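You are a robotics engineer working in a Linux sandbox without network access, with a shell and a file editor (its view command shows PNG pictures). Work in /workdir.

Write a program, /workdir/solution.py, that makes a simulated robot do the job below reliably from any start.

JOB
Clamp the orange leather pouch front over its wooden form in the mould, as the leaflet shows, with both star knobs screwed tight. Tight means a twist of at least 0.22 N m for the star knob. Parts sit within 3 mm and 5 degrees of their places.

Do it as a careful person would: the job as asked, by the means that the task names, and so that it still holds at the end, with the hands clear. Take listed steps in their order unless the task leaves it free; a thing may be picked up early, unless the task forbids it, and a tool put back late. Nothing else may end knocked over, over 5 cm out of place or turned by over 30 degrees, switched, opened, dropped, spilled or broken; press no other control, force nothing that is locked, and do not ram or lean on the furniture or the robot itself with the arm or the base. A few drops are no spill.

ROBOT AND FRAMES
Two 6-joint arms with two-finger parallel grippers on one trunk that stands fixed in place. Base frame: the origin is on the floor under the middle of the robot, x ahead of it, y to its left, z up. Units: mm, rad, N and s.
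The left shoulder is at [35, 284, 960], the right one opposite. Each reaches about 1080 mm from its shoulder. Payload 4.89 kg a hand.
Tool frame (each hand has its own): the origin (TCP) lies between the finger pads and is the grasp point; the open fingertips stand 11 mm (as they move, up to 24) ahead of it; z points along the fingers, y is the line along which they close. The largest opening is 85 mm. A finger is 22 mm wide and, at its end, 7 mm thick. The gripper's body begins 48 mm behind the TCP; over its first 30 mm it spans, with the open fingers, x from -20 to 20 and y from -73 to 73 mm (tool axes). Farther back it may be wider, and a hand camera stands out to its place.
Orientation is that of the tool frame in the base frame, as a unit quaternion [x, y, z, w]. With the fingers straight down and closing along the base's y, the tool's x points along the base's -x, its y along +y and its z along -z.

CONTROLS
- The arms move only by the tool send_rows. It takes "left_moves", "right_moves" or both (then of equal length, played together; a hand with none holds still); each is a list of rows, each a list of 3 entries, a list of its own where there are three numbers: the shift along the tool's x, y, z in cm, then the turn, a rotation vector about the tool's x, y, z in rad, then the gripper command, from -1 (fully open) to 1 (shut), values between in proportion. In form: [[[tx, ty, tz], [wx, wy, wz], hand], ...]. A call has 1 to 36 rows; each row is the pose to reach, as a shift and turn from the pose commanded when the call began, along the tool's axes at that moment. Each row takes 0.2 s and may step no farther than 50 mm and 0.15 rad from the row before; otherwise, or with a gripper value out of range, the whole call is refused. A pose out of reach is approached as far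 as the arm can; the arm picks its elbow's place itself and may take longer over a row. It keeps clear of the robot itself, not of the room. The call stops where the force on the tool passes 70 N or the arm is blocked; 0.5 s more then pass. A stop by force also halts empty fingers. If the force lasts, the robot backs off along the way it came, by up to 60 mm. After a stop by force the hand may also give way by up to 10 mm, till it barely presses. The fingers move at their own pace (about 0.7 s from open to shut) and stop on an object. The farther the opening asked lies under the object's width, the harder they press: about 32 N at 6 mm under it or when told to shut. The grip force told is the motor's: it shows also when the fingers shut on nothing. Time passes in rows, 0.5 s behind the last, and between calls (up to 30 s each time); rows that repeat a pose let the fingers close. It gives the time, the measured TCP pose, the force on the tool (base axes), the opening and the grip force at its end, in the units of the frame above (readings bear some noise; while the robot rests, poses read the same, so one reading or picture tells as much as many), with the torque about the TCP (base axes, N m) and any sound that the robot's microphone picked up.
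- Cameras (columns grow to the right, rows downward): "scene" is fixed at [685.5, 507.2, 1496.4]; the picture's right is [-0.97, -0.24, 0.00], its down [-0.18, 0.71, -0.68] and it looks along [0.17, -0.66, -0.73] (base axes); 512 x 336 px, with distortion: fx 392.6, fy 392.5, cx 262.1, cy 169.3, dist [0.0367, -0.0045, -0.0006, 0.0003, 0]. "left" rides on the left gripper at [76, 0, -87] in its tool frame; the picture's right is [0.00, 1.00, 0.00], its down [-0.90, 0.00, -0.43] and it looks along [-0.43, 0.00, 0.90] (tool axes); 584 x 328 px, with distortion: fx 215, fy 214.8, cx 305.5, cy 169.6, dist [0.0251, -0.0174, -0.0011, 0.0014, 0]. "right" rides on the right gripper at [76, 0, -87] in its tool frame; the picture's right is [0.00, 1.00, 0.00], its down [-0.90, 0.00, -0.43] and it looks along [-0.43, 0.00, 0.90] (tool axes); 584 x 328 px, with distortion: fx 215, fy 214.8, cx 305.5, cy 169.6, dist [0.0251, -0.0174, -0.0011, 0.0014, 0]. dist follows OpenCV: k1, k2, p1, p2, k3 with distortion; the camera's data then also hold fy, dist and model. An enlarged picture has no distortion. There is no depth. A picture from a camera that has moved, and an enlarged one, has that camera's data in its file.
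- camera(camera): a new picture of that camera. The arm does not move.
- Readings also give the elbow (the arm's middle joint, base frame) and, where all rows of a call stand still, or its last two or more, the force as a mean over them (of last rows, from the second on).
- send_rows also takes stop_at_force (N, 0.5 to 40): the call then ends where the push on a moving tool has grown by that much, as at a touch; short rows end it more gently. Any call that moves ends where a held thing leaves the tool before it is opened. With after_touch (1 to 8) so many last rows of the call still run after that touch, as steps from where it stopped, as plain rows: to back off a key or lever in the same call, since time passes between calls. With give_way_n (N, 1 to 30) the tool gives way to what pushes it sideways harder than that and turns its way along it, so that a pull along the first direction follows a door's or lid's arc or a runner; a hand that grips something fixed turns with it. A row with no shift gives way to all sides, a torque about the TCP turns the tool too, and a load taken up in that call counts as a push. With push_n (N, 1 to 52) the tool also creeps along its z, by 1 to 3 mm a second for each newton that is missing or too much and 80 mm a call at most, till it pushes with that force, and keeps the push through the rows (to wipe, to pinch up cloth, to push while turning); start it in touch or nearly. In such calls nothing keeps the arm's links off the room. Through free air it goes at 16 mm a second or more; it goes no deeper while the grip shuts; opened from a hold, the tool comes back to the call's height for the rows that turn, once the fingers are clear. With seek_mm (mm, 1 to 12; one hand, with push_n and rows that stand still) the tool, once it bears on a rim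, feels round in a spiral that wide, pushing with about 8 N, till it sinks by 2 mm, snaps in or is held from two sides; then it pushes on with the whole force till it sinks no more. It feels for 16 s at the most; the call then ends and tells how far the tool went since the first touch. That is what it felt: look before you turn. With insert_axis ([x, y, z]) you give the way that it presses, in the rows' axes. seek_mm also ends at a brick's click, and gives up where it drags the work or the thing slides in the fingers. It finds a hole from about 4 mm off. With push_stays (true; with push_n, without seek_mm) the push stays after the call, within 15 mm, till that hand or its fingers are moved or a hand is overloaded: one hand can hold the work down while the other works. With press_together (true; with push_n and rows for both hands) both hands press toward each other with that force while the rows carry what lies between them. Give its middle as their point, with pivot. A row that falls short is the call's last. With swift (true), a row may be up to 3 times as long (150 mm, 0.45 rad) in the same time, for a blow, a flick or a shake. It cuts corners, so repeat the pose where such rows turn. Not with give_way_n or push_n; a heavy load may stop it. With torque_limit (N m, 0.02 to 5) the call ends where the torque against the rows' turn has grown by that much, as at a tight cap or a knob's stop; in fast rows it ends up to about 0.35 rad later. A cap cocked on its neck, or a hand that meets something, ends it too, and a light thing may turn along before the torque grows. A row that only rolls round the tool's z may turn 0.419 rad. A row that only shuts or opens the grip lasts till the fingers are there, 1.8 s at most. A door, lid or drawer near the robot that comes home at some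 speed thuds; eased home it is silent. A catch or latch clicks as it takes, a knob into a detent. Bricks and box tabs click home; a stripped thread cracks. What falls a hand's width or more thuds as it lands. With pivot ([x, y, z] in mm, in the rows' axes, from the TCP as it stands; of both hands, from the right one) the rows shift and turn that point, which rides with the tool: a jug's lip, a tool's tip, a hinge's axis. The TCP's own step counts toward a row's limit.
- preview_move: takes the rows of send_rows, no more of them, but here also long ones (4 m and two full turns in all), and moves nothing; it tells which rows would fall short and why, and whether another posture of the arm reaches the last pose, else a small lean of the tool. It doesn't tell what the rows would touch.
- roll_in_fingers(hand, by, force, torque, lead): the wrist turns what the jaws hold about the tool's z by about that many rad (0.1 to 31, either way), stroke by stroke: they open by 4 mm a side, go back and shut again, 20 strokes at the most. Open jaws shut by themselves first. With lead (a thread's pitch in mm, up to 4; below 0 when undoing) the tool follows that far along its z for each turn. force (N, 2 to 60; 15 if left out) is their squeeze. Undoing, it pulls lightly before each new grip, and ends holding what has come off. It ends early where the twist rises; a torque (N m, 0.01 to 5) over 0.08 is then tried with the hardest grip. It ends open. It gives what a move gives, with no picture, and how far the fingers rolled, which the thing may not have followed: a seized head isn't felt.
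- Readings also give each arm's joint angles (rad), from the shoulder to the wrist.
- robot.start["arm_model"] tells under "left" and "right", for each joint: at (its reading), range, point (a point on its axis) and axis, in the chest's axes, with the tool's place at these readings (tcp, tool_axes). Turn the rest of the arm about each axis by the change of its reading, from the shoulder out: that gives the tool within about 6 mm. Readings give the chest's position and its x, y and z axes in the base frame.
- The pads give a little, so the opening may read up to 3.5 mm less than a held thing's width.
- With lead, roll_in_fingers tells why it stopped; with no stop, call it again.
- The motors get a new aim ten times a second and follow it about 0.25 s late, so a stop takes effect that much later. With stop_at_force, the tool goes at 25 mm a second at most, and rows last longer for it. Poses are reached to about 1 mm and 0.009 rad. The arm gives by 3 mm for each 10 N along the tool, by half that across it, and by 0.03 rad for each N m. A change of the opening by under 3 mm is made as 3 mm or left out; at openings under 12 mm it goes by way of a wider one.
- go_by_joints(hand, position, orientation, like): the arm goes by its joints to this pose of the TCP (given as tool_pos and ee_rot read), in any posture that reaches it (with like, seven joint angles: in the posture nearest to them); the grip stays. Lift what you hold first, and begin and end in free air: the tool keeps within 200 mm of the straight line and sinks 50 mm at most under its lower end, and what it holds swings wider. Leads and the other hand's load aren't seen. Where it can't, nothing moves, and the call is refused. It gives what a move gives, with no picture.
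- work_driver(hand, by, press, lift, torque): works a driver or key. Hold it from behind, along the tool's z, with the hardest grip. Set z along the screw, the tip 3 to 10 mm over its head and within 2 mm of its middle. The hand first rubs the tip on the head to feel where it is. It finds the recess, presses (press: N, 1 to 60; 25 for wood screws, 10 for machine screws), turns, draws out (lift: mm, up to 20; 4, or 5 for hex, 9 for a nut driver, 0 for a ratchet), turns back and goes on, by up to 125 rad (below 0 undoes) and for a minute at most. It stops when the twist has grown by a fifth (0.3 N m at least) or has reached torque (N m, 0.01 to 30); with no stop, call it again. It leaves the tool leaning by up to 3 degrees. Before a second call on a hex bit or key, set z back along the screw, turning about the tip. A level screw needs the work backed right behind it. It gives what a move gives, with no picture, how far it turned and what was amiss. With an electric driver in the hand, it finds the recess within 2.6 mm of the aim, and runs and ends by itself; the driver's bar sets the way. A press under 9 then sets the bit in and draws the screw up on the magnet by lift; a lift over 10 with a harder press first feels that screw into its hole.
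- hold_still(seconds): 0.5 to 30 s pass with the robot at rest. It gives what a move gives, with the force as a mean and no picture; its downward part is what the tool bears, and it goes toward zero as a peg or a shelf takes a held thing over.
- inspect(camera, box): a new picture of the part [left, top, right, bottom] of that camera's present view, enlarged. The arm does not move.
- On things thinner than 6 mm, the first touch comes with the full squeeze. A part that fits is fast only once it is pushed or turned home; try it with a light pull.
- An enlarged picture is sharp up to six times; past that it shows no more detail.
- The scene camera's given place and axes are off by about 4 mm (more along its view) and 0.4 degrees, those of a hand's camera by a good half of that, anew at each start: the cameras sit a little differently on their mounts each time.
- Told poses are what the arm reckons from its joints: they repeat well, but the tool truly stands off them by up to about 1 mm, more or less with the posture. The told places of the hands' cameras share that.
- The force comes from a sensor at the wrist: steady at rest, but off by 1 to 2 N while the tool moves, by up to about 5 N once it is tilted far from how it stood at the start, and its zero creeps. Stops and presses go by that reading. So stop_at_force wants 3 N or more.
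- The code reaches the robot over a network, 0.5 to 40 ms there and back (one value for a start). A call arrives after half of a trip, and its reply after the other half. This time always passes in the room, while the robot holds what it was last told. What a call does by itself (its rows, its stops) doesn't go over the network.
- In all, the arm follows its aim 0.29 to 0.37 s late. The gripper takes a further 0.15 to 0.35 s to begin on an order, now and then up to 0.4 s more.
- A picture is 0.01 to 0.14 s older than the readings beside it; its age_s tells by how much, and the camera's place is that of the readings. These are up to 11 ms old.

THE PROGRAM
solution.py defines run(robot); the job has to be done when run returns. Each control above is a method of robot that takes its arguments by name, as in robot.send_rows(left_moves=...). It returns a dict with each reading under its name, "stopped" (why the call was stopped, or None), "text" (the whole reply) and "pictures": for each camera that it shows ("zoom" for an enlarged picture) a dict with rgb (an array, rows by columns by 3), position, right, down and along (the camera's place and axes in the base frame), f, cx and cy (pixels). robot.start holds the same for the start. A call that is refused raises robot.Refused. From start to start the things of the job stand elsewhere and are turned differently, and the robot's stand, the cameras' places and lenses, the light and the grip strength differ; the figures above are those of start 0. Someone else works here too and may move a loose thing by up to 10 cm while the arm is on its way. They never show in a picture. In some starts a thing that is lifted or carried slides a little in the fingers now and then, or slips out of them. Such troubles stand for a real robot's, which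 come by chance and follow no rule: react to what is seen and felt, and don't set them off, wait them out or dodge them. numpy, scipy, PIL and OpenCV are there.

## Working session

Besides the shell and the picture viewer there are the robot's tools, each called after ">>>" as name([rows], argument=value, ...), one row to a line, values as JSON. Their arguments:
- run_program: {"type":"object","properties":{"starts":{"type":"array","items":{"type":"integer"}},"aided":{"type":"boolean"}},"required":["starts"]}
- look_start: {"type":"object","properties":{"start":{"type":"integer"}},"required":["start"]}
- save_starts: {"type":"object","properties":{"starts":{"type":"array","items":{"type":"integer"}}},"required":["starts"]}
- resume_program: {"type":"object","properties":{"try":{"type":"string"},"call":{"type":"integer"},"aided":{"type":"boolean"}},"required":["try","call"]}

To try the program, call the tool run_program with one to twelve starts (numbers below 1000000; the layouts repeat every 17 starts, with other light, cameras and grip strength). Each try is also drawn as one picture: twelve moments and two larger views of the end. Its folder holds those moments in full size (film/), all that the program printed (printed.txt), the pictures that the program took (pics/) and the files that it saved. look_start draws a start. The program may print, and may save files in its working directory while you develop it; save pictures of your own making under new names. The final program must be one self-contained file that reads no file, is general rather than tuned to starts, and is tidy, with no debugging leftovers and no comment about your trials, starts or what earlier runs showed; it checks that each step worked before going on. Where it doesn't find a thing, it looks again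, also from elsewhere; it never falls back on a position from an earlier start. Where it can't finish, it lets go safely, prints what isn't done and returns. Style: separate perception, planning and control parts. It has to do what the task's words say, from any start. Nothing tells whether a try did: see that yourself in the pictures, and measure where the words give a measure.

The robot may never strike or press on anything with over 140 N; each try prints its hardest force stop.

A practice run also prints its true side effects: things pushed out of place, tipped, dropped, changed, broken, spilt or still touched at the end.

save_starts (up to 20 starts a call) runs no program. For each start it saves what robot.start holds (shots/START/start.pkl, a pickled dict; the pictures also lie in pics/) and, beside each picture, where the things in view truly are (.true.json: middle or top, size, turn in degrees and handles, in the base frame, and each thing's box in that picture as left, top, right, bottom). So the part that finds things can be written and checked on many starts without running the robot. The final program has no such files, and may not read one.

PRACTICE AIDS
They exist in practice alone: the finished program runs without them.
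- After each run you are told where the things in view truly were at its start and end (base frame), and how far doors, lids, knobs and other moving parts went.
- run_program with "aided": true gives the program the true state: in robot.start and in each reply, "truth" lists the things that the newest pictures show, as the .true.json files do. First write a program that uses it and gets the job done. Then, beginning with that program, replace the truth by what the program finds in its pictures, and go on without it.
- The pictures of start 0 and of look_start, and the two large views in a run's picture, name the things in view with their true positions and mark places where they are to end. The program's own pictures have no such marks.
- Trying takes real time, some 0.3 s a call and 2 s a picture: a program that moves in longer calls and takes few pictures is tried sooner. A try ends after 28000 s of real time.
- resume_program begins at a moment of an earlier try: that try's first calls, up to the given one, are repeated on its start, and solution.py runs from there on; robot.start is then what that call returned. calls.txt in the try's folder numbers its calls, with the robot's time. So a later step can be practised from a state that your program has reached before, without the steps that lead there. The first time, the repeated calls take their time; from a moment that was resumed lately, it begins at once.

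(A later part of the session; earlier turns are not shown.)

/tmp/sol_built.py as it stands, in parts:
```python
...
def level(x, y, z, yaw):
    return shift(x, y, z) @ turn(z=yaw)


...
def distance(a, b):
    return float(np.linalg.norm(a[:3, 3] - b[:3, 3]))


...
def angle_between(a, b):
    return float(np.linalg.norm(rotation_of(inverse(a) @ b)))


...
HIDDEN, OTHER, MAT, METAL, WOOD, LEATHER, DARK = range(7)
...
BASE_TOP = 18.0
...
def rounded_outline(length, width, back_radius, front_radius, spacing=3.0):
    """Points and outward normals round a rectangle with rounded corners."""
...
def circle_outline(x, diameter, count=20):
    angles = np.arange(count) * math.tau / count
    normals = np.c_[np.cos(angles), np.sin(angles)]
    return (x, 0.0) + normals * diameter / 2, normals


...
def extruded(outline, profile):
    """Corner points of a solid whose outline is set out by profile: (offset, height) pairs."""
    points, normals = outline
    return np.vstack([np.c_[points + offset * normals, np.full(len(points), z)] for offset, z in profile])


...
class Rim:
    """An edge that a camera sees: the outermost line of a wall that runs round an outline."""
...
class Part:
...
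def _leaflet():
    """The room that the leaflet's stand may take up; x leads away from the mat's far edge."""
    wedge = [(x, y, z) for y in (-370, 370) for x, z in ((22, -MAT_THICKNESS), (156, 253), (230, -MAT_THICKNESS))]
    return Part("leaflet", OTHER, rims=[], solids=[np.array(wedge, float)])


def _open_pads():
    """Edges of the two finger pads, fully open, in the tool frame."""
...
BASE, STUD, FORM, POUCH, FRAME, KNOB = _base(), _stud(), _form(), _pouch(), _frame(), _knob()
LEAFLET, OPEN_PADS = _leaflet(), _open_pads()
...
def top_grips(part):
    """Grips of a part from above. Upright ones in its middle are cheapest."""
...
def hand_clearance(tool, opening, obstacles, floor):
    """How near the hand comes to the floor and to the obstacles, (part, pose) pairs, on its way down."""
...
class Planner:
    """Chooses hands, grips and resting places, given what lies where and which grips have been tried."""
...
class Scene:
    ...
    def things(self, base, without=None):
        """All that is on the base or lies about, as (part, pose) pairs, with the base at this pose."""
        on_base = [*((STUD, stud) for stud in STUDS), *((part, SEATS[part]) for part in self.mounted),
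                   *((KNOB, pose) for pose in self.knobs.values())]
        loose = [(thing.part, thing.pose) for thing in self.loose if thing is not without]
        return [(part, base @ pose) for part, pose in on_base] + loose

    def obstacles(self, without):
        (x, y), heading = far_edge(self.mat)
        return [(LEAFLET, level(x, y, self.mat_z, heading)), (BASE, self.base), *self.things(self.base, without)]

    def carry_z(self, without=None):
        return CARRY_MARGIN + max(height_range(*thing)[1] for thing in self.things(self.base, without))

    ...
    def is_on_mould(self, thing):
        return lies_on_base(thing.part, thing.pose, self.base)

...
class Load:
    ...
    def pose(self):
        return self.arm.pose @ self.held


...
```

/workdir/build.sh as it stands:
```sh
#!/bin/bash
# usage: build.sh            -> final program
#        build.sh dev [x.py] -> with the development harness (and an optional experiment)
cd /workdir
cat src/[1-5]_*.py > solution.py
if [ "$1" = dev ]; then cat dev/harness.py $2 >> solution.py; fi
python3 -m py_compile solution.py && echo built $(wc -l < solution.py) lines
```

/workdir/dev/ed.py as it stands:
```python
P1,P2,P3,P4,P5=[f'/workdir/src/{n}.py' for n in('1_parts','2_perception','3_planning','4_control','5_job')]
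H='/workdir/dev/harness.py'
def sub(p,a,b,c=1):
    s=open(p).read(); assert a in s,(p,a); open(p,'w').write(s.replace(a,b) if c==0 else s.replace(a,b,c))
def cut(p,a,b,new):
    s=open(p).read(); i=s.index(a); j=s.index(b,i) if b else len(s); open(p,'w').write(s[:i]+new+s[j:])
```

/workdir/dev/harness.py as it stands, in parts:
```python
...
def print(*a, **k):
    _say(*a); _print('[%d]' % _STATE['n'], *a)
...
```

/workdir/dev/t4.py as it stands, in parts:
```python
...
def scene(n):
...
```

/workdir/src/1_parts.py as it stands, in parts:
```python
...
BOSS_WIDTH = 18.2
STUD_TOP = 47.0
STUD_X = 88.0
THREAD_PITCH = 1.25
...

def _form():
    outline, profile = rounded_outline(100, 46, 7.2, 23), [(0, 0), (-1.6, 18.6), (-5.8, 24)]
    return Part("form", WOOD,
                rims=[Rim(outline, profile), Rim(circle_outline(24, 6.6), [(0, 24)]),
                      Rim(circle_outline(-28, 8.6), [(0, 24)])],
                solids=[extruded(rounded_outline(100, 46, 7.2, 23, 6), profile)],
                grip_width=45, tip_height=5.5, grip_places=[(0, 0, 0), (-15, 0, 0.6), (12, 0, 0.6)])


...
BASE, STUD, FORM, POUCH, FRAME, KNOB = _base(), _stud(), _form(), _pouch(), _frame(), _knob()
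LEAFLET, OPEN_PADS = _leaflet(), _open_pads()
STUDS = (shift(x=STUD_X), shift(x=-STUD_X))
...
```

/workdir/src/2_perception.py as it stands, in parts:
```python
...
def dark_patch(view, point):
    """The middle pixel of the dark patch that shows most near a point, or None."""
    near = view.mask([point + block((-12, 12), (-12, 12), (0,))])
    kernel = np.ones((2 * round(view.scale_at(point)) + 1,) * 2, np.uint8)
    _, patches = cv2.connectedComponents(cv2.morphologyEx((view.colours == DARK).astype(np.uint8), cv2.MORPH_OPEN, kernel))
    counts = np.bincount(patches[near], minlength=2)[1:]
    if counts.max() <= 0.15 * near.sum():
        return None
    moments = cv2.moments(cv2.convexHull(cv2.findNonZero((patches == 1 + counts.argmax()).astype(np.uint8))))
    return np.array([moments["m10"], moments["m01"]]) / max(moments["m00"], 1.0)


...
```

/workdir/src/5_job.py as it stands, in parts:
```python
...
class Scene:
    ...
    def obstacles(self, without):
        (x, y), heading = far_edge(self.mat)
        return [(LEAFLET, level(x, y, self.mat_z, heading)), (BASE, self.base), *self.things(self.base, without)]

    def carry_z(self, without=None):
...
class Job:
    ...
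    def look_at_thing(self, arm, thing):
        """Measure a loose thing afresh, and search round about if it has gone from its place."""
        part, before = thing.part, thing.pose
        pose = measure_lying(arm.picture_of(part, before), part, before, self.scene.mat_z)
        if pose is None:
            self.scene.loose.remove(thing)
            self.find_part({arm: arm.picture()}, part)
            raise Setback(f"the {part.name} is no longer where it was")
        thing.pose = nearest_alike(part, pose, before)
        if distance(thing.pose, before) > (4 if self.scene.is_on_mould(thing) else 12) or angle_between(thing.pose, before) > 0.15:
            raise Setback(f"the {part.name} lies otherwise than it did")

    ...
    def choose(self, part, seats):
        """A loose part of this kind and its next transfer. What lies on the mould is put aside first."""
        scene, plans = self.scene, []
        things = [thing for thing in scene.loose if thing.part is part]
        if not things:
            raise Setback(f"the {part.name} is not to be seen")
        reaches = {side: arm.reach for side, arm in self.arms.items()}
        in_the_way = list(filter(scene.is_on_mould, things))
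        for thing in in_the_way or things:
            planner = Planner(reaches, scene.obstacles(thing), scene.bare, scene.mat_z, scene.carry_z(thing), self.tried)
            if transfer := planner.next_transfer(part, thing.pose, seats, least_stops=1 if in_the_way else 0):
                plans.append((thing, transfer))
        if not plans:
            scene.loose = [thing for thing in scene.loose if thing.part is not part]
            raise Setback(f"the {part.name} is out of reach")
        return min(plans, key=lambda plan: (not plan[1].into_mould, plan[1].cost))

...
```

```bash
cd /workdir/dev; python3 - <<'E'
from ed import *
sub(P2,'''    _, patches = cv2.connectedComponents(cv2.morphologyEx((view.colours == DARK).astype(np.uint8), cv2.MORPH_OPEN, kernel))
''','''    dark = cv2.morphologyEx((view.colours == DARK).astype(np.uint8), cv2.MORPH_OPEN, kernel)
    _, patches = cv2.connectedComponents(dark)
''')
sub(P5,'''        if distance(thing.pose, before) > (4 if self.scene.is_on_mould(thing) else 12) or angle_between(thing.pose, before) > 0.15:
''','''        leeway = 4 if self.scene.is_on_mould(thing) else 12
        if distance(thing.pose, before) > leeway or angle_between(thing.pose, before) > 0.15:
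''')
sub(P5,'''            planner = Planner(reaches, scene.obstacles(thing), scene.bare, scene.mat_z, scene.carry_z(thing), self.tried)
''','''            obstacles, carry_z = scene.obstacles(thing), scene.carry_z(thing)
            planner = Planner(reaches, obstacles, scene.bare, scene.mat_z, carry_z, self.tried)
''')
E
cd ..; mkdir -p keep/src_021; cp src/* keep/src_021; ./build.sh dev dev/exp_drops.py
```

```text
built 1872 lines
```

>>> run_program(starts=[3,8,10,13,56,57,58,59,60,61,62,63])

```text
start 3: the program ran to its end; ended at 464 s after 295 calls; force stops 0; side effects: none; picture: runs/022_start3/film.png
truly, at the start (base frame, mm): mould base middle [762.0, -39.0, 775.0], turned 0.0 degrees; pouch form middle [746.0, 140.0, 764.0], turned -90.0 degrees; moulded pouch front middle [851.0, 140.0, 766.0], turned -90.0 degrees; clamp frame middle [750.0, -330.0, 768.0], turned -90.0 degrees; star knob middle [855.0, -290.0, 764.0], turned -90.0 degrees; star knob middle [861.0, -346.0, 764.0], turned -160.0 degrees; pouch mould board middle [785.0, -80.0, 751.0], turned -90.0 degrees
truly, at the end (base frame, mm): mould base middle [762.0, -39.0, 775.0], turned 0.0 degrees; pouch form middle [763.0, -39.0, 782.0], turned 0.0 degrees; moulded pouch front middle [763.0, -39.0, 784.0], turned 0.0 degrees; clamp frame middle [762.0, -38.0, 779.0], turned 0.0 degrees; star knob middle [674.0, -39.0, 805.0], turned 60.0 degrees; star knob middle [850.0, -40.0, 805.0], turned -150.0 degrees
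[25] FAULT form way 0.72 (-5.2 49.4 62.7 yaw -25.2 tilt 0.3)
[27] Setback: dropped on purpose.
[39]    on mould: form (-7.6 50.0 19.9 yaw -25.8 tilt 0.0)
[96] FAULT pouch front way 0.66 (29.1 59.9 63.1 yaw -30.4 tilt 0.2)
[98] Setback: dropped on purpose.
[109]    on mould: pouch front (34.9 64.7 16.8 yaw -19.6 tilt 16.7)
[166] FAULT clamp frame hover (1.7 -1.9 57.3 yaw -0.4 tilt 0.0)
[168] Setback: dropped on purpose.
[198] FAULT star knob hover (88.9 1.4 58.3 yaw 59.9 tilt 0.2)
[200] Setback: dropped on purpose.
[262] Setback: the part slipped out of the fingers.
[295] Done: the pouch front is clamped over its form and both star knobs are tight.

start 8: the program ran to its end; ended at 656 s after 404 calls; force stops 0; side effects: none; picture: runs/022_start8/film.png
truly, at the start (base frame, mm): mould base middle [744.0, -57.0, 775.0], turned 87.0 degrees; pouch form middle [769.0, 176.0, 764.0], turned 76.0 degrees; moulded pouch front middle [854.0, 168.0, 766.0], turned -91.0 degrees; clamp frame middle [746.0, -301.0, 768.0], turned -91.0 degrees; star knob middle [866.0, -273.0, 764.0], turned -101.0 degrees; star knob middle [850.0, -342.0, 764.0], turned -91.0 degrees
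truly, at the end (base frame, mm): mould base middle [744.0, -57.0, 775.0], turned 87.0 degrees; pouch form middle [744.0, -58.0, 782.0], turned 87.0 degrees; moulded pouch front middle [743.0, -58.0, 784.0], turned 87.0 degrees; clamp frame middle [744.0, -57.0, 779.0], turned 87.0 degrees; star knob middle [749.0, 30.0, 805.0], turned -93.0 degrees; star knob middle [740.0, -145.0, 805.0], turned -63.0 degrees
[25] FAULT form way 0.67 (78.4 -3.6 62.8 yaw -3.9 tilt 0.3)
[27] Setback: dropped on purpose.
[40]    on mould: form (75.7 -16.3 34.5 yaw -12.0 tilt 40.3)
[56] Setback: the part slipped out of the fingers.
[105] Setback: the part slipped out of the fingers.
[133] FAULT pouch front way 0.73 (62.9 -27.2 60.8 yaw -49.4 tilt 0.3)
[135] Setback: dropped on purpose.
[146]    on mould: pouch front (61.2 -46.4 30.0 yaw -43.9 tilt 23.5)
[165] Setback: the part slipped out of the fingers.
[215] FAULT clamp frame way 0.87 (-48.3 -9.2 62.3 yaw -24.2 tilt 0.3)
[217] Setback: dropped on purpose.
[227]    on mould: clamp frame (-50.1 -15.0 39.9 yaw -30.6 tilt 19.8)
[261] Setback: the part slipped out of the fingers.
[271]    on mould: clamp frame (114.7 3.0 28.5 yaw -44.8 tilt 19.6)
[326] FAULT star knob way 0.71 (-18.0 -34.0 62.9 yaw -38.3 tilt 0.1)
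[328] Setback: dropped on purpose.
[339]    on mould: star knob (-20.4 -37.1 35.5 yaw 21.5 tilt 1.4)
[404] Done: the pouch front is clamped over its form and both star knobs are tight.

start 10: the program ran to its end; ended at 411 s after 270 calls; force stops 0; side effects: none; picture: runs/022_start10/film.png
truly, at the start (base frame, mm): mould base middle [641.0, -74.0, 775.0], turned -63.0 degrees; pouch form middle [647.0, 134.0, 764.0], turned -89.0 degrees; moulded pouch front middle [752.0, 135.0, 766.0], turned -89.0 degrees; clamp frame middle [657.0, -336.0, 768.0], turned -89.0 degrees; star knob middle [761.0, -295.0, 764.0], turned -89.0 degrees; star knob middle [772.0, -352.0, 764.0], turned -13.0 degrees; pouch mould board middle [689.0, -85.0, 751.0], turned -89.0 degrees
truly, at the end (base frame, mm): mould base middle [640.0, -74.0, 775.0], turned -63.0 degrees; pouch form middle [641.0, -73.0, 782.0], turned -63.0 degrees; moulded pouch front middle [641.0, -73.0, 784.0], turned -63.0 degrees; clamp frame middle [640.0, -74.0, 779.0], turned -63.0 degrees; star knob middle [601.0, 5.0, 805.0], turned -63.0 degrees; star knob middle [680.0, -153.0, 805.0], turned -33.0 degrees
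[26] FAULT form hover (-0.4 -3.4 58.1 yaw 0.5 tilt 0.2)
[28] Setback: dropped on purpose.
[41]    on mould: form (-1.1 -12.6 27.1 yaw 0.4 tilt 25.0)
[97] FAULT pouch front hover (2.8 -0.7 58.3 yaw 0.6 tilt 0.3)
[99] Setback: dropped on purpose.
[125] FAULT clamp frame way 0.92 (19.7 -7.8 63.1 yaw -2.0 tilt 0.1)
[127] Setback: dropped on purpose.
[137]    on mould: clamp frame (25.4 -46.3 27.2 yaw 3.0 tilt 32.1)
[194] FAULT star knob hover (84.9 0.5 57.3 yaw 59.0 tilt 0.2)
[196] Setback: dropped on purpose.
[207]    on mould: star knob (82.5 3.6 43.9 yaw -153.1 tilt 63.4)
[270] Done: the pouch front is clamped over its form and both star knobs are tight.

start 13: the program ran to its end; ended at 792 s after 415 calls; force stops 0; side effects: none; picture: runs/022_start13/film.png
truly, at the start (base frame, mm): mould base middle [767.0, -47.0, 775.0], turned 89.0 degrees; pouch form middle [791.0, 142.0, 764.0], turned -90.0 degrees; moulded pouch front middle [896.0, 142.0, 766.0], turned -90.0 degrees; clamp frame middle [796.0, -328.0, 768.0], turned -90.0 degrees; star knob middle [901.0, -288.0, 764.0], turned -90.0 degrees; star knob middle [901.0, -368.0, 764.0], turned -90.0 degrees
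truly, at the end (base frame, mm): mould base middle [767.0, -47.0, 775.0], turned 89.0 degrees; pouch form middle [767.0, -46.0, 782.0], turned 88.0 degrees; moulded pouch front middle [766.0, -46.0, 784.0], turned 89.0 degrees; clamp frame middle [766.0, -46.0, 779.0], turned 89.0 degrees; star knob middle [769.0, 41.0, 805.0], turned -51.0 degrees; star knob middle [765.0, -135.0, 805.0], turned 89.0 degrees
[24] Setback: the part slipped out of the fingers.
[55] FAULT form hover (4.7 2.0 57.4 yaw -0.2 tilt 0.2)
[57] Setback: dropped on purpose.
[71]    on mould: form (3.3 1.6 35.0 yaw -0.5 tilt 0.0)
[129] FAULT pouch front hover (-0.4 1.5 57.4 yaw 0.8 tilt 0.1)
[131] Setback: dropped on purpose.
[142]    on mould: pouch front (4.4 -3.4 23.4 yaw 0.5 tilt 1.5)
[203] FAULT clamp frame hover (-3.1 0.8 57.3 yaw -0.6 tilt 0.2)
[205] Setback: dropped on purpose.
[214]    on mould: clamp frame (-0.2 3.9 44.5 yaw -0.4 tilt 31.8)
[269] FAULT star knob way 0.77 (-2.9 -31.8 63.5 yaw -96.7 tilt 0.3)
[271] Setback: dropped on purpose.
[332] Setback: the star knob lies otherwise than it did.
[341] Setback: the part slipped out of the fingers.
[370] Setback: the star knob lies otherwise than it did.
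[391] Setback: the mould is no longer where it was.
[415] Done: the pouch front is clamped over its form and both star knobs are tight.

start 56: the program ran to its end; ended at 505 s after 295 calls; force stops 0; side effects: none; picture: runs/022_start56/film.png
truly, at the start (base frame, mm): mould base middle [768.0, 4.0, 775.0], turned 162.0 degrees; pouch form middle [795.0, 225.0, 764.0], turned -91.0 degrees; moulded pouch front middle [929.0, 224.0, 766.0], turned -105.0 degrees; clamp frame middle [793.0, -245.0, 768.0], turned -91.0 degrees; star knob middle [899.0, -206.0, 764.0], turned -91.0 degrees; star knob middle [914.0, -274.0, 764.0], turned 36.0 degrees; pouch mould board middle [831.0, 5.0, 751.0], turned -91.0 degrees
truly, at the end (base frame, mm): mould base middle [769.0, 4.0, 775.0], turned 162.0 degrees; pouch form middle [769.0, 4.0, 782.0], turned 162.0 degrees; moulded pouch front middle [769.0, 4.0, 784.0], turned 162.0 degrees; clamp frame middle [768.0, 3.0, 779.0], turned 162.0 degrees; star knob middle [685.0, 31.0, 805.0], turned -78.0 degrees; star knob middle [852.0, -23.0, 805.0], turned 72.0 degrees
[25] FAULT form way 0.66 (14.7 -73.9 63.1 yaw 36.1 tilt 0.2)
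[27] Setback: dropped on purpose.
[39]    on mould: form (14.3 -73.9 13.9 yaw 34.8 tilt 15.8)
[93] FAULT pouch front way 0.80 (-17.0 -52.6 63.8 yaw 18.7 tilt 0.1)
[95] Setback: dropped on purpose.
[106]    on mould: pouch front (-3.4 -64.0 16.6 yaw -0.4 tilt 22.1)
[163] FAULT clamp frame hover (-1.5 -0.9 57.5 yaw -0.3 tilt 0.2)
[165] Setback: dropped on purpose.
[217] FAULT star knob way 0.86 (-106.7 29.7 81.5 yaw 179.2 tilt 0.2)
[219] Setback: dropped on purpose.
[252] Setback: the star knob is no longer where it was.
[295] Done: the pouch front is clamped over its form and both star knobs are tight.

start 57: the program ran to its end; ended at 1241 s after 1012 calls; force stops 0; side effects: none; picture: runs/022_start57/film.png
truly, at the start (base frame, mm): mould base middle [625.0, -6.0, 775.0], turned 103.0 degrees; pouch form middle [641.0, 192.0, 764.0], turned -90.0 degrees; moulded pouch front middle [746.0, 192.0, 766.0], turned -90.0 degrees; clamp frame middle [646.0, -278.0, 768.0], turned -90.0 degrees; star knob middle [751.0, -238.0, 764.0], turned -90.0 degrees; star knob middle [751.0, -318.0, 764.0], turned -90.0 degrees; pouch mould board middle [681.0, -28.0, 751.0], turned -90.0 degrees; pouch mould leaflet middle [973.0, 47.0, 873.0], turned -85.0 degrees
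truly, at the end (base frame, mm): mould base middle [625.0, -6.0, 775.0], turned 103.0 degrees; pouch form middle [694.0, 35.0, 771.0], turned 105.0 degrees; moulded pouch front middle [746.0, 192.0, 766.0], turned -90.0 degrees; clamp frame middle [646.0, -278.0, 768.0], turned -90.0 degrees; star knob middle [751.0, -238.0, 764.0], turned -90.0 degrees; star knob middle [751.0, -318.0, 764.0], turned -90.0 degrees
[26] FAULT form way 0.93 (12.9 -4.1 62.8 yaw 11.3 tilt 0.2)
[28] Setback: dropped on purpose.
[81] Setback: the form is no longer where it was.
[149] Setback: the form is not to be seen.
[217] Setback: the form is not to be seen.
[281]    on mould: form (45.7 -62.8 41.5 yaw 3.8 tilt 29.9)
[287] Setback: the form is no longer where it was.
[354] Setback: the form is not to be seen.
[427] Setback: the form is no longer where it was.
[484] Setback: the form is no longer where it was.
[551] Setback: the form is not to be seen.
[616]    on mould: form (28.8 -70.8 22.3 yaw 4.9 tilt 29.0)
[622] Setback: the form is no longer where it was.
[684]    on mould: form (35.4 -67.6 30.4 yaw 5.2 tilt 28.9)
[690] Setback: the form is no longer where it was.
[757] Setback: the form is not to be seen.
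[823] Setback: the form is not to be seen.
[888]    on mould: form (36.7 -66.9 30.9 yaw 4.4 tilt 29.2)
[894] Setback: the form is no longer where it was.
[962] Setback: the form is not to be seen.
[1011] Setback: the form is no longer where it was.
[1012] Not done: the form is not in the mould; the pouch front is not in the mould; the clamp frame is not in the mould; 2 of the 2 star knobs not screwed tight.

start 58: the program ran to its end; ended at 586 s after 350 calls; force stops 0; side effects: none; picture: runs/022_start58/film.png
truly, at the start (base frame, mm): mould base middle [859.0, -158.0, 775.0], turned -91.0 degrees; pouch form middle [801.0, 63.0, 764.0], turned -91.0 degrees; moulded pouch front middle [906.0, 62.0, 766.0], turned -91.0 degrees; clamp frame middle [801.0, -407.0, 768.0], turned -91.0 degrees; star knob middle [903.0, -378.0, 764.0], turned 59.0 degrees; star knob middle [908.0, -467.0, 764.0], turned 38.0 degrees
truly, at the end (base frame, mm): mould base middle [859.0, -158.0, 775.0], turned -91.0 degrees; pouch form middle [859.0, -158.0, 782.0], turned -91.0 degrees; moulded pouch front middle [858.0, -157.0, 784.0], turned -91.0 degrees; clamp frame middle [859.0, -158.0, 779.0], turned -91.0 degrees; star knob middle [858.0, -246.0, 805.0], turned 60.0 degrees; star knob middle [860.0, -70.0, 805.0], turned -91.0 degrees
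[25] FAULT form way 0.84 (-35.9 -9.5 81.6 yaw -0.1 tilt 0.2)
[27] Setback: dropped on purpose.
[39]    on mould: form (-29.6 -18.5 29.6 yaw -11.7 tilt 21.4)
[115] FAULT pouch front hover (-0.4 1.6 58.7 yaw -0.4 tilt 0.2)
[117] Setback: dropped on purpose.
[128]    on mould: pouch front (-1.5 1.1 21.2 yaw 1.1 tilt 4.0)
[183] FAULT clamp frame way 0.94 (13.9 -2.7 62.1 yaw -0.0 tilt 0.1)
[185] Setback: dropped on purpose.
[195]    on mould: clamp frame (13.1 -0.4 48.9 yaw 0.1 tilt 0.0)
[249] FAULT star knob way 0.92 (106.0 4.1 62.8 yaw 88.1 tilt 0.3)
[251] Setback: dropped on purpose.
[290] Setback: the star knob is no longer where it was.
[308] Setback: the star knob lies otherwise than it did.
[350] Done: the pouch front is clamped over its form and both star knobs are tight.

start 59: the program ran to its end; ended at 367 s after 226 calls; force stops 0; side effects: none; picture: runs/022_start59/film.png
truly, at the start (base frame, mm): mould base middle [744.0, -57.0, 775.0], turned 87.0 degrees; pouch form middle [769.0, 176.0, 764.0], turned 76.0 degrees; moulded pouch front middle [854.0, 168.0, 766.0], turned -91.0 degrees; clamp frame middle [746.0, -301.0, 768.0], turned -91.0 degrees; star knob middle [866.0, -273.0, 764.0], turned -101.0 degrees; star knob middle [850.0, -342.0, 764.0], turned -91.0 degrees; pouch mould board middle [785.0, -51.0, 751.0], turned -91.0 degrees
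truly, at the end (base frame, mm): mould base middle [743.0, -58.0, 775.0], turned 87.0 degrees; pouch form middle [743.0, -58.0, 782.0], turned 87.0 degrees; moulded pouch front middle [744.0, -57.0, 784.0], turned 86.0 degrees; clamp frame middle [744.0, -58.0, 779.0], turned 87.0 degrees; star knob middle [739.0, -145.0, 805.0], turned -93.0 degrees; star knob middle [748.0, 30.0, 805.0], turned -63.0 degrees
[26] FAULT form hover (0.2 1.8 57.9 yaw -0.0 tilt 0.1)
[28] Setback: dropped on purpose.
[56] FAULT pouch front way 0.66 (77.4 -32.4 62.7 yaw 61.1 tilt 1.0)
[58] Setback: dropped on purpose.
[69]    on mould: pouch front (83.7 -34.6 21.0 yaw 60.2 tilt 4.7)
[125] FAULT clamp frame way 0.78 (-78.9 -12.1 62.6 yaw -39.9 tilt 0.3)
[127] Setback: dropped on purpose.
[137]    on mould: clamp frame (-77.9 -6.5 36.1 yaw -41.1 tilt 19.8)
[226] Done: the pouch front is clamped over its form and both star knobs are tight.

start 60: the program ran to its end; ended at 414 s after 256 calls; force stops 0; side effects: none; picture: runs/022_start60/film.png
truly, at the start (base frame, mm): mould base middle [744.0, -130.0, 775.0], turned -109.0 degrees; pouch form middle [641.0, 92.0, 764.0], turned -90.0 degrees; moulded pouch front middle [746.0, 92.0, 766.0], turned -90.0 degrees; clamp frame middle [646.0, -378.0, 768.0], turned -90.0 degrees; star knob middle [751.0, -338.0, 764.0], turned -90.0 degrees; star knob middle [745.0, -411.0, 764.0], turned -166.0 degrees; pouch mould board middle [681.0, -128.0, 751.0], turned -90.0 degrees; pouch mould leaflet middle [993.0, -43.0, 873.0], turned -97.0 degrees
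truly, at the end (base frame, mm): mould base middle [744.0, -130.0, 775.0], turned -109.0 degrees; pouch form middle [744.0, -130.0, 782.0], turned -110.0 degrees; moulded pouch front middle [744.0, -130.0, 784.0], turned -109.0 degrees; clamp frame middle [743.0, -131.0, 779.0], turned -109.0 degrees; star knob middle [715.0, -213.0, 805.0], turned -79.0 degrees; star knob middle [773.0, -47.0, 805.0], turned -139.0 degrees
[27] FAULT form hover (0.5 -0.5 57.5 yaw 0.7 tilt 0.0)
[29] Setback: dropped on purpose.
[57] FAULT pouch front hover (0.4 -1.2 57.4 yaw 1.4 tilt 0.2)
[59] Setback: dropped on purpose.
[85] Setback: the part slipped out of the fingers.
[95]    on mould: clamp frame (175.9 0.7 27.5 yaw 16.9 tilt 13.9)
[164] FAULT star knob hover (86.9 -2.2 58.1 yaw 149.9 tilt 0.3)
[166] Setback: dropped on purpose.
[176]    on mould: star knob (86.2 -1.5 43.5 yaw -71.1 tilt 63.8)
[203] Setback: the star knob is not to be seen in the fingers.
[211] Setback: the star knob is no longer where it was.
[256] Done: the pouch front is clamped over its form and both star knobs are tight.

start 61: the program ran to its end; ended at 350 s after 227 calls; force stops 0; side effects: none; picture: runs/022_start61/film.png
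truly, at the start (base frame, mm): mould base middle [641.0, -74.0, 775.0], turned -63.0 degrees; pouch form middle [647.0, 134.0, 764.0], turned -89.0 degrees; moulded pouch front middle [752.0, 135.0, 766.0], turned -89.0 degrees; clamp frame middle [657.0, -336.0, 768.0], turned -89.0 degrees; star knob middle [761.0, -295.0, 764.0], turned -89.0 degrees; star knob middle [772.0, -352.0, 764.0], turned -13.0 degrees; pouch mould board middle [689.0, -85.0, 751.0], turned -89.0 degrees; pouch mould leaflet middle [977.0, -138.0, 873.0], turned -92.0 degrees
truly, at the end (base frame, mm): mould base middle [641.0, -74.0, 775.0], turned -63.0 degrees; pouch form middle [641.0, -74.0, 782.0], turned -63.0 degrees; moulded pouch front middle [642.0, -74.0, 784.0], turned -63.0 degrees; clamp frame middle [641.0, -75.0, 779.0], turned -64.0 degrees; star knob middle [601.0, 5.0, 805.0], turned -64.0 degrees; star knob middle [680.0, -153.0, 805.0], turned -3.0 degrees
[26] FAULT form hover (1.5 2.1 58.0 yaw 0.5 tilt 0.3)
[28] Setback: dropped on purpose.
[40]    on mould: form (-0.9 3.1 31.0 yaw 4.2 tilt 32.6)
[97] FAULT pouch front hover (-1.1 3.0 58.0 yaw -0.5 tilt 0.2)
[99] Setback: dropped on purpose.
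[125] FAULT clamp frame way 0.81 (47.0 -19.1 63.6 yaw -5.0 tilt 0.4)
[127] Setback: dropped on purpose.
[137]    on mould: clamp frame (41.8 -45.5 29.5 yaw 0.5 tilt 33.4)
[227] Done: the pouch front is clamped over its form and both star knobs are tight.

start 62: the program ran to its end; ended at 514 s after 308 calls; force stops 0; side effects: none; picture: runs/022_start62/film.png
truly, at the start (base frame, mm): mould base middle [782.0, -73.0, 775.0], turned -24.0 degrees; pouch form middle [749.0, 135.0, 764.0], turned -90.0 degrees; moulded pouch front middle [854.0, 135.0, 766.0], turned -90.0 degrees; clamp frame middle [755.0, -335.0, 768.0], turned -90.0 degrees; star knob middle [860.0, -295.0, 764.0], turned -90.0 degrees; star knob middle [860.0, -375.0, 764.0], turned -90.0 degrees
truly, at the end (base frame, mm): mould base middle [782.0, -73.0, 775.0], turned -24.0 degrees; pouch form middle [782.0, -73.0, 782.0], turned -24.0 degrees; moulded pouch front middle [783.0, -74.0, 784.0], turned -24.0 degrees; clamp frame middle [782.0, -73.0, 779.0], turned -24.0 degrees; star knob middle [862.0, -109.0, 805.0], turned -85.0 degrees; star knob middle [702.0, -37.0, 805.0], turned -84.0 degrees
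[25] FAULT form way 0.85 (-16.8 26.6 62.9 yaw -10.0 tilt 0.1)
[27] Setback: dropped on purpose.
[39]    on mould: form (-16.7 28.8 21.8 yaw -9.2 tilt 1.8)
[47] Setback: the fingers met something on the way down to the form.
[55] Setback: the fingers met something on the way down to the form.
[63] Setback: the fingers met something on the way down to the form.
[71] Setback: the fingers met something on the way down to the form.
[79] Setback: the fingers met something on the way down to the form.
[134] FAULT pouch front hover (0.1 -1.2 57.7 yaw 0.3 tilt 0.3)
[136] Setback: dropped on purpose.
[162] FAULT clamp frame way 0.88 (8.0 -31.1 61.9 yaw -7.4 tilt 0.2)
[164] Setback: dropped on purpose.
[174]    on mould: clamp frame (4.7 -32.4 35.0 yaw -0.2 tilt 31.8)
[253] FAULT star knob hover (-88.6 -0.7 58.3 yaw 90.8 tilt 0.2)
[255] Setback: dropped on purpose.
[265]    on mould: star knob (-80.3 -0.8 42.1 yaw 31.1 tilt 0.0)
[308] Done: the pouch front is clamped over its form and both star knobs are tight.

start 63: the program ran to its end; ended at 654 s after 392 calls; force stops 0; side effects: none; picture: runs/022_start63/film.png
truly, at the start (base frame, mm): mould base middle [839.0, 54.0, 775.0], turned 93.0 degrees; pouch form middle [691.0, 292.0, 764.0], turned -90.0 degrees; moulded pouch front middle [807.0, 285.0, 766.0], turned -77.0 degrees; clamp frame middle [696.0, -178.0, 768.0], turned -90.0 degrees; star knob middle [801.0, -138.0, 764.0], turned -90.0 degrees; star knob middle [816.0, -235.0, 764.0], turned 155.0 degrees; pouch mould board middle [731.0, 72.0, 751.0], turned -90.0 degrees
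truly, at the end (base frame, mm): mould base middle [839.0, 54.0, 775.0], turned 93.0 degrees; pouch form middle [840.0, 53.0, 782.0], turned 93.0 degrees; moulded pouch front middle [839.0, 53.0, 784.0], turned 93.0 degrees; clamp frame middle [839.0, 53.0, 779.0], turned 93.0 degrees; star knob middle [835.0, 142.0, 805.0], turned -57.0 degrees; star knob middle [844.0, -34.0, 805.0], turned 154.0 degrees
[21] Setback: the fingers met something on the way down to the form.
[30] Setback: the form is no longer where it was.
[45] FAULT form hover (-0.7 2.2 58.5 yaw -1.5 tilt 0.1)
[47] Setback: dropped on purpose.
[60]    on mould: form (2.8 2.9 23.1 yaw 1.2 tilt 1.7)
[65] Setback: the form lies otherwise than it did.
[117] Setback: the part slipped out of the fingers.
[133]    on mould: form (-2.1 0.9 20.7 yaw -0.3 tilt 3.7)
[133] Setback: the form does not sit in its place.
[163] Setback: the part slipped out of the fingers.
[214] FAULT pouch front hover (2.2 -3.7 57.8 yaw 0.2 tilt 0.2)
[216] Setback: dropped on purpose.
[245] FAULT clamp frame hover (1.8 -0.9 57.5 yaw 0.6 tilt 0.1)
[247] Setback: dropped on purpose.
[293] FAULT star knob way 0.70 (49.3 37.9 62.8 yaw -35.3 tilt 0.3)
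[295] Setback: dropped on purpose.
[306]    on mould: star knob (49.5 37.1 34.5 yaw -35.3 tilt 0.0)
[359] Setback: the part slipped out of the fingers.
[392] Done: the pouch front is clamped over its form and both star knobs are tight.
```

```bash
cd /workdir/dev; grep -E "lying form" ../runs/022_start57/log.txt | head -24 | cut -c1-170; python3 rec.py 022_start57 39 40 47 48 281 285
```

```text
[ 10    4.0]   lying form guess (640.0 197.5 750.5 yaw 90.0 tilt 0.0) -> (639.6 192.7 752.8 yaw -90.0 tilt 0.0)
[ 17   20.1]   lying form guess (639.6 192.7 752.8 yaw -90.0 tilt 0.0) -> (640.5 190.7 753.3 yaw -90.0 tilt 0.0)
[ 40   54.0]   lying form guess (645.0 -197.5 750.6 yaw 175.0 tilt 0.0) -> None
[ 41   54.0]   lying form guess (697.5 32.5 750.6 yaw 105.0 tilt 0.0) -> None
[ 42   54.0]   lying form guess (697.5 40.0 750.6 yaw 105.0 tilt 0.0) -> None
[ 43   54.0]   lying form guess (647.5 -367.5 750.6 yaw 0.0 tilt 0.0) -> None
[ 44   54.0]   lying form guess (610.0 -332.5 750.6 yaw 105.0 tilt 0.0) -> None
[ 45   54.0]   lying form guess (645.0 -195.0 750.6 yaw 175.0 tilt 0.0) -> None
[ 46   54.0]   lying form guess (685.0 -332.5 750.6 yaw 75.0 tilt 0.0) -> None
[ 47   54.0]   lying form guess (687.5 -225.0 750.6 yaw 100.0 tilt 0.0) -> None
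[ 48   54.0]   lying form guess (677.5 -347.5 750.6 yaw 90.0 tilt 0.0) -> None
[ 49   54.0]   lying form guess (682.5 -230.0 750.6 yaw 90.0 tilt 0.0) -> None
[ 50   54.0]   lying form guess (617.5 -347.5 750.6 yaw 95.0 tilt 0.0) -> None
[ 51   54.0]   lying form guess (682.5 -297.5 750.6 yaw 90.0 tilt 0.0) -> None
[ 58   78.0]   lying form guess (645.0 -195.0 750.6 yaw 175.0 tilt 0.0) -> None
[ 59   78.0]   lying form guess (697.5 30.0 750.6 yaw 105.0 tilt 0.0) -> None
[ 60   78.0]   lying form guess (645.0 -360.0 750.6 yaw 5.0 tilt 0.0) -> None
[ 61   78.0]   lying form guess (695.0 42.5 750.6 yaw 105.0 tilt 0.0) -> None
[ 62   78.0]   lying form guess (605.0 -327.5 750.6 yaw 105.0 tilt 0.0) -> None
[ 63   78.0]   lying form guess (602.5 -222.5 750.6 yaw 80.0 tilt 0.0) -> None
[ 64   78.0]   lying form guess (682.5 -325.0 750.6 yaw 75.0 tilt 0.0) -> None
[ 65   78.0]   lying form guess (615.0 -215.0 750.6 yaw 90.0 tilt 0.0) -> None
[ 66   78.0]   lying form guess (675.0 -215.0 750.6 yaw 90.0 tilt 0.0) -> None
[ 67   78.0]   lying form guess (705.0 -20.0 750.6 yaw 90.0 tilt 0.0) -> None
```

View /tmp/o.png

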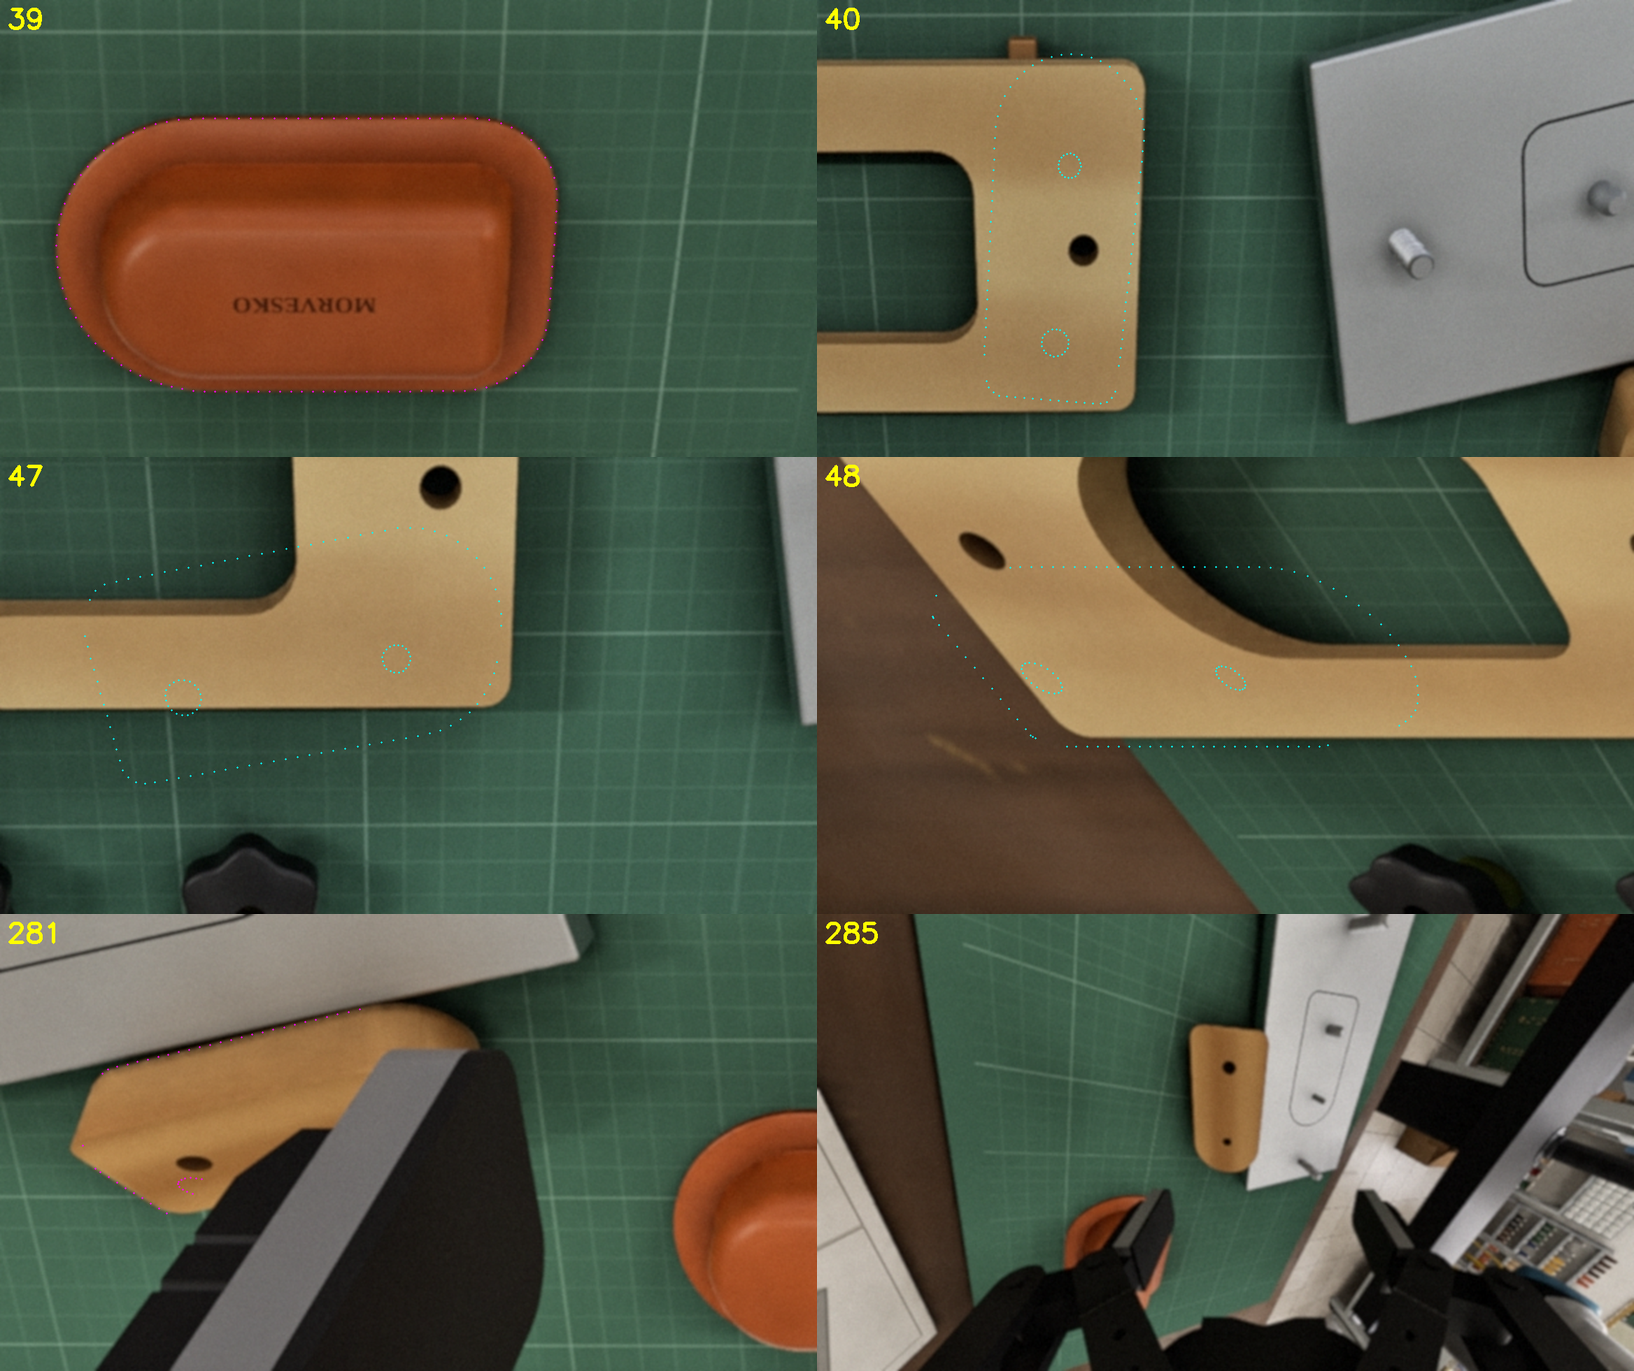

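```bash
cd /workdir/dev; show(){ awk -v a=$2 -v b=$3 '{n=substr($0,2,4)+0} n>=a && n<=b' ../runs/022_start$1/log.txt | cut -c1-200; }; show 13 384 396; show 62 39 90 | grep -E "PLAN|~"; python3 rec.py 022_start13 389 391; cp /tmp/o.png /tmp/o1.png; python3 rec.py 022_start62 44 52
```

```text
[384  742.1]    ~ send_rows left [729.6, 245.9, 784.0] F [-1.9, 0.7, 2.8] T [0.12, -0.18, 0.28] gap 36.8 ['stopped in row 29 (left hand): TOUCH']
[384  742.1]   felt True: part in base frame (277.5 37.2 3.7 yaw -88.4 tilt 0.3) F [-1.9  0.7  2.8]
[386  745.7] PLAN star knob left into_mould=True cost 0.05 grasp [-0.  0. 36.] lean 0.00 goal (757.2 -135.9 783.7 yaw -31.5 tilt 0.0)
[389  752.3]   mould False (759.5 -47.9 750.2 yaw 88.5 tilt 0.0)
[391  752.3]   mould True (764.3 -45.5 750.2 yaw 88.6 tilt 0.0)
[391  752.3] Setback: the mould is no longer where it was.
[391  752.3] PLAN star knob left into_mould=True cost 0.12 grasp [-0.  0. 36.] lean 0.00 goal (762.2 -133.5 783.7 yaw -31.4 tilt 0.0)
[393  756.0]   mould True (765.1 -42.7 750.2 yaw 88.3 tilt 0.0)
[395  759.2]   lying star knob guess (729.7 230.5 753.8 yaw 0.1 tilt 0.3) -> (727.1 229.7 750.2 yaw -1.5 tilt 0.0)
[ 41   46.2] PLAN form right into_mould=False cost 4.42 grasp [-0.  0. 28.] lean 0.03 goal (715.0 110.0 750.5 yaw -45.0 tilt 0.0)
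[ 47   63.3]    ~ send_rows right [778.8, -39.7, 803.8] F [0.3, 0.2, 1.5] T [-0.03, 0.01, 0.0] gap 59.1 ['stopped in row 11 (right hand): TOUCH']
[ 48   65.2] PLAN form right into_mould=False cost 4.49 grasp [ 0. -0. 28.] lean 0.00 goal (715.0 110.0 750.5 yaw -45.0 tilt 0.0)
[ 55   83.2]    ~ send_rows right [777.6, -39.7, 803.8] F [-0.2, -0.1, 1.9] T [0.0, -0.02, 0.01] gap 59.5 ['stopped in row 11 (right hand): TOUCH']
[ 56   85.1] PLAN form left into_mould=False cost 4.88 grasp [-0.  0. 28.] lean 0.00 goal (715.0 110.0 750.5 yaw -45.0 tilt 0.0)
[ 63  104.6]    ~ send_rows left [777.2, -39.2, 803.6] F [-0.9, 0.8, 1.8] T [-0.12, -0.06, -0.03] gap 59.5 ['stopped in row 11 (left hand): TOUCH']
[ 64  106.5] PLAN form right into_mould=False cost 5.02 grasp [-0.  0. 28.] lean 0.00 goal (715.0 110.0 750.5 yaw -45.0 tilt 0.0)
[ 71  124.3]    ~ send_rows right [779.3, -40.4, 803.8] F [-0.2, 1.1, 2.0] T [-0.09, -0.03, -0.01] gap 59.1 ['stopped in row 11 (right hand): TOUCH']
[ 72  126.1] PLAN form right into_mould=False cost 5.19 grasp [ 0. -0. 28.] lean 0.00 goal (715.0 110.0 750.5 yaw -45.0 tilt 0.0)
[ 79  144.0]    ~ send_rows right [778.0, -40.4, 803.8] F [0.1, -0.2, 2.9] T [0.0, 0.02, 0.0] gap 59.5 ['stopped in row 11 (right hand): TOUCH']
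[ 80  145.9] PLAN form left into_mould=False cost 5.38 grasp [12.  0. 28.] lean 0.00 goal (715.0 110.0 750.5 yaw -45.0 tilt 0.0)
```

View /tmp/o1.png

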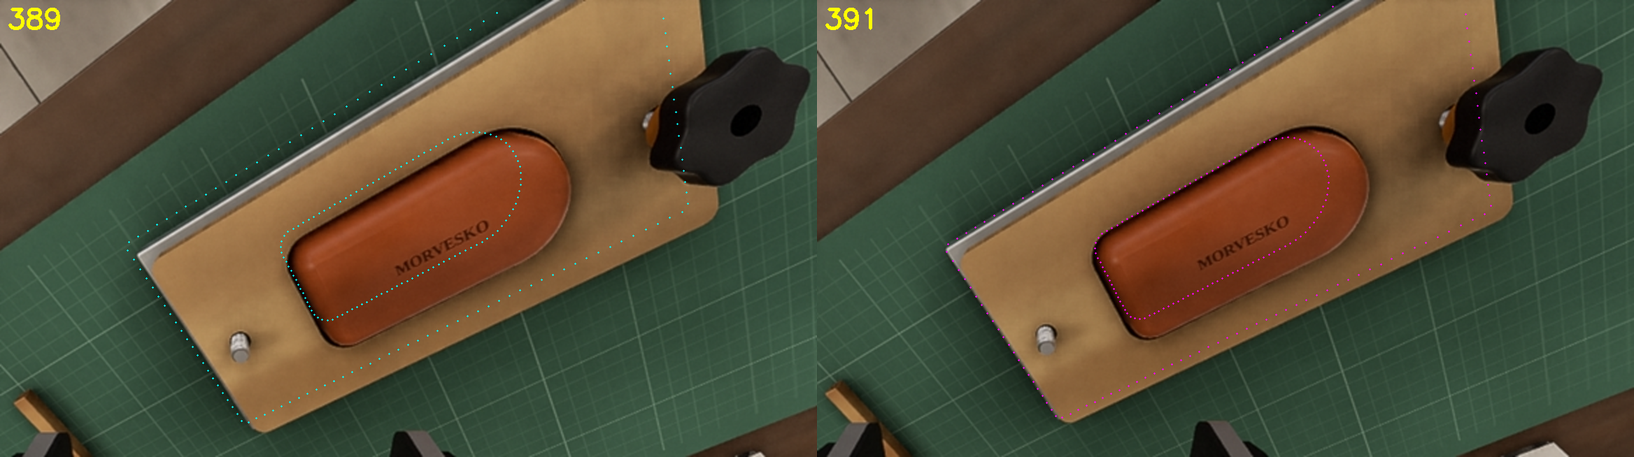

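View /tmp/o.png

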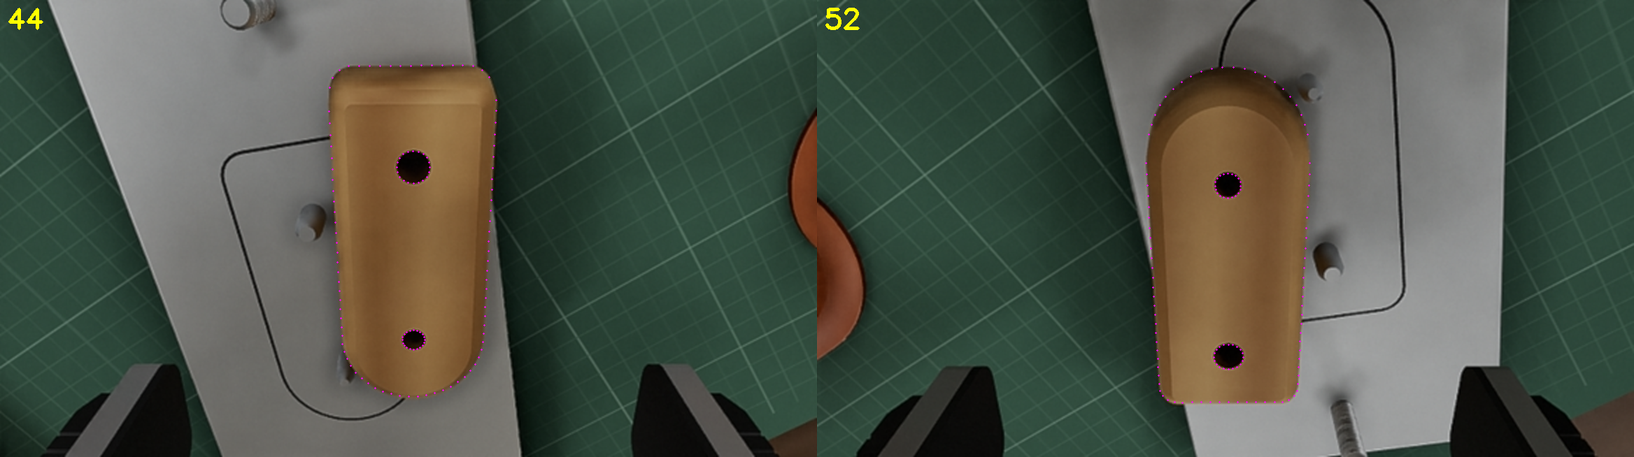

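```bash
cd /workdir/dev; python3 - <<'E'
from ed import *
sub(P1,'''def _form():''','''def _pins():
    """The room that the fingers leave to the two pins for the form."""
    return Part("pins", METAL, rims=[],
                solids=[extruded(circle_outline(x, 11, 8), [(0, BASE_TOP), (0, PIN_TOP)]) for x in PIN_XS])


def _form():''')
sub(P1,'''STUD_TOP = 47.0
''','''PIN_TOP = 34.0
PIN_XS = (24.0, -28.0)
STUD_TOP = 47.0
''')
sub(P1,'''                rims=[Rim(outline, profile), Rim(circle_outline(24, 6.6), [(0, 24)]),
                      Rim(circle_outline(-28, 8.6), [(0, 24)])],
''','''                rims=[Rim(outline, profile), *(Rim(hole, [(0, 24)]) for hole in holes)],
''')
sub(P1,'''    outline, profile = rounded_outline(100, 46, 7.2, 23), [(0, 0), (-1.6, 18.6), (-5.8, 24)]
''','''    outline, profile = rounded_outline(100, 46, 7.2, 23), [(0, 0), (-1.6, 18.6), (-5.8, 24)]
    holes = [circle_outline(x, diameter) for x, diameter in zip(PIN_XS, (6.6, 8.6))]
''')
sub(P1,"LEAFLET, OPEN_PADS = _leaflet(), _open_pads()","PINS, LEAFLET, OPEN_PADS = _pins(), _leaflet(), _open_pads()")
sub(P5,'''        return [(LEAFLET, level(x, y, self.mat_z, heading)), (BASE, self.base), *self.things(self.base, without)]
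''','''        fixed = [(LEAFLET, level(x, y, self.mat_z, heading)), (BASE, self.base), (PINS, self.base)]
        return fixed + self.things(self.base, without)
''')
E
python3 - <<'E'
from dv import *
base=level(782,-73,751,np.radians(-24)); pose=base@level(-16.7,28.8,19,np.radians(-9.2))
for g in top_grips(FORM):
    if g.cost<0.7: print(g.pose[:3,3].round(0), round(hand_clearance(pose@g.pose,g.width+14,[(BASE,base),(PINS,base)],751),1))
E
cd ..; ./build.sh dev dev/exp_frame.py
```

```text
[-0.  0. 28.] -0.6
[ 0. -0. 28.] -0.6
[-15.   0.  28.] -2.5
[-15.  -0.  28.] -2.5
[12.  0. 28.] 2.1
[12. -0. 28.] 2.1
built 1878 lines
```

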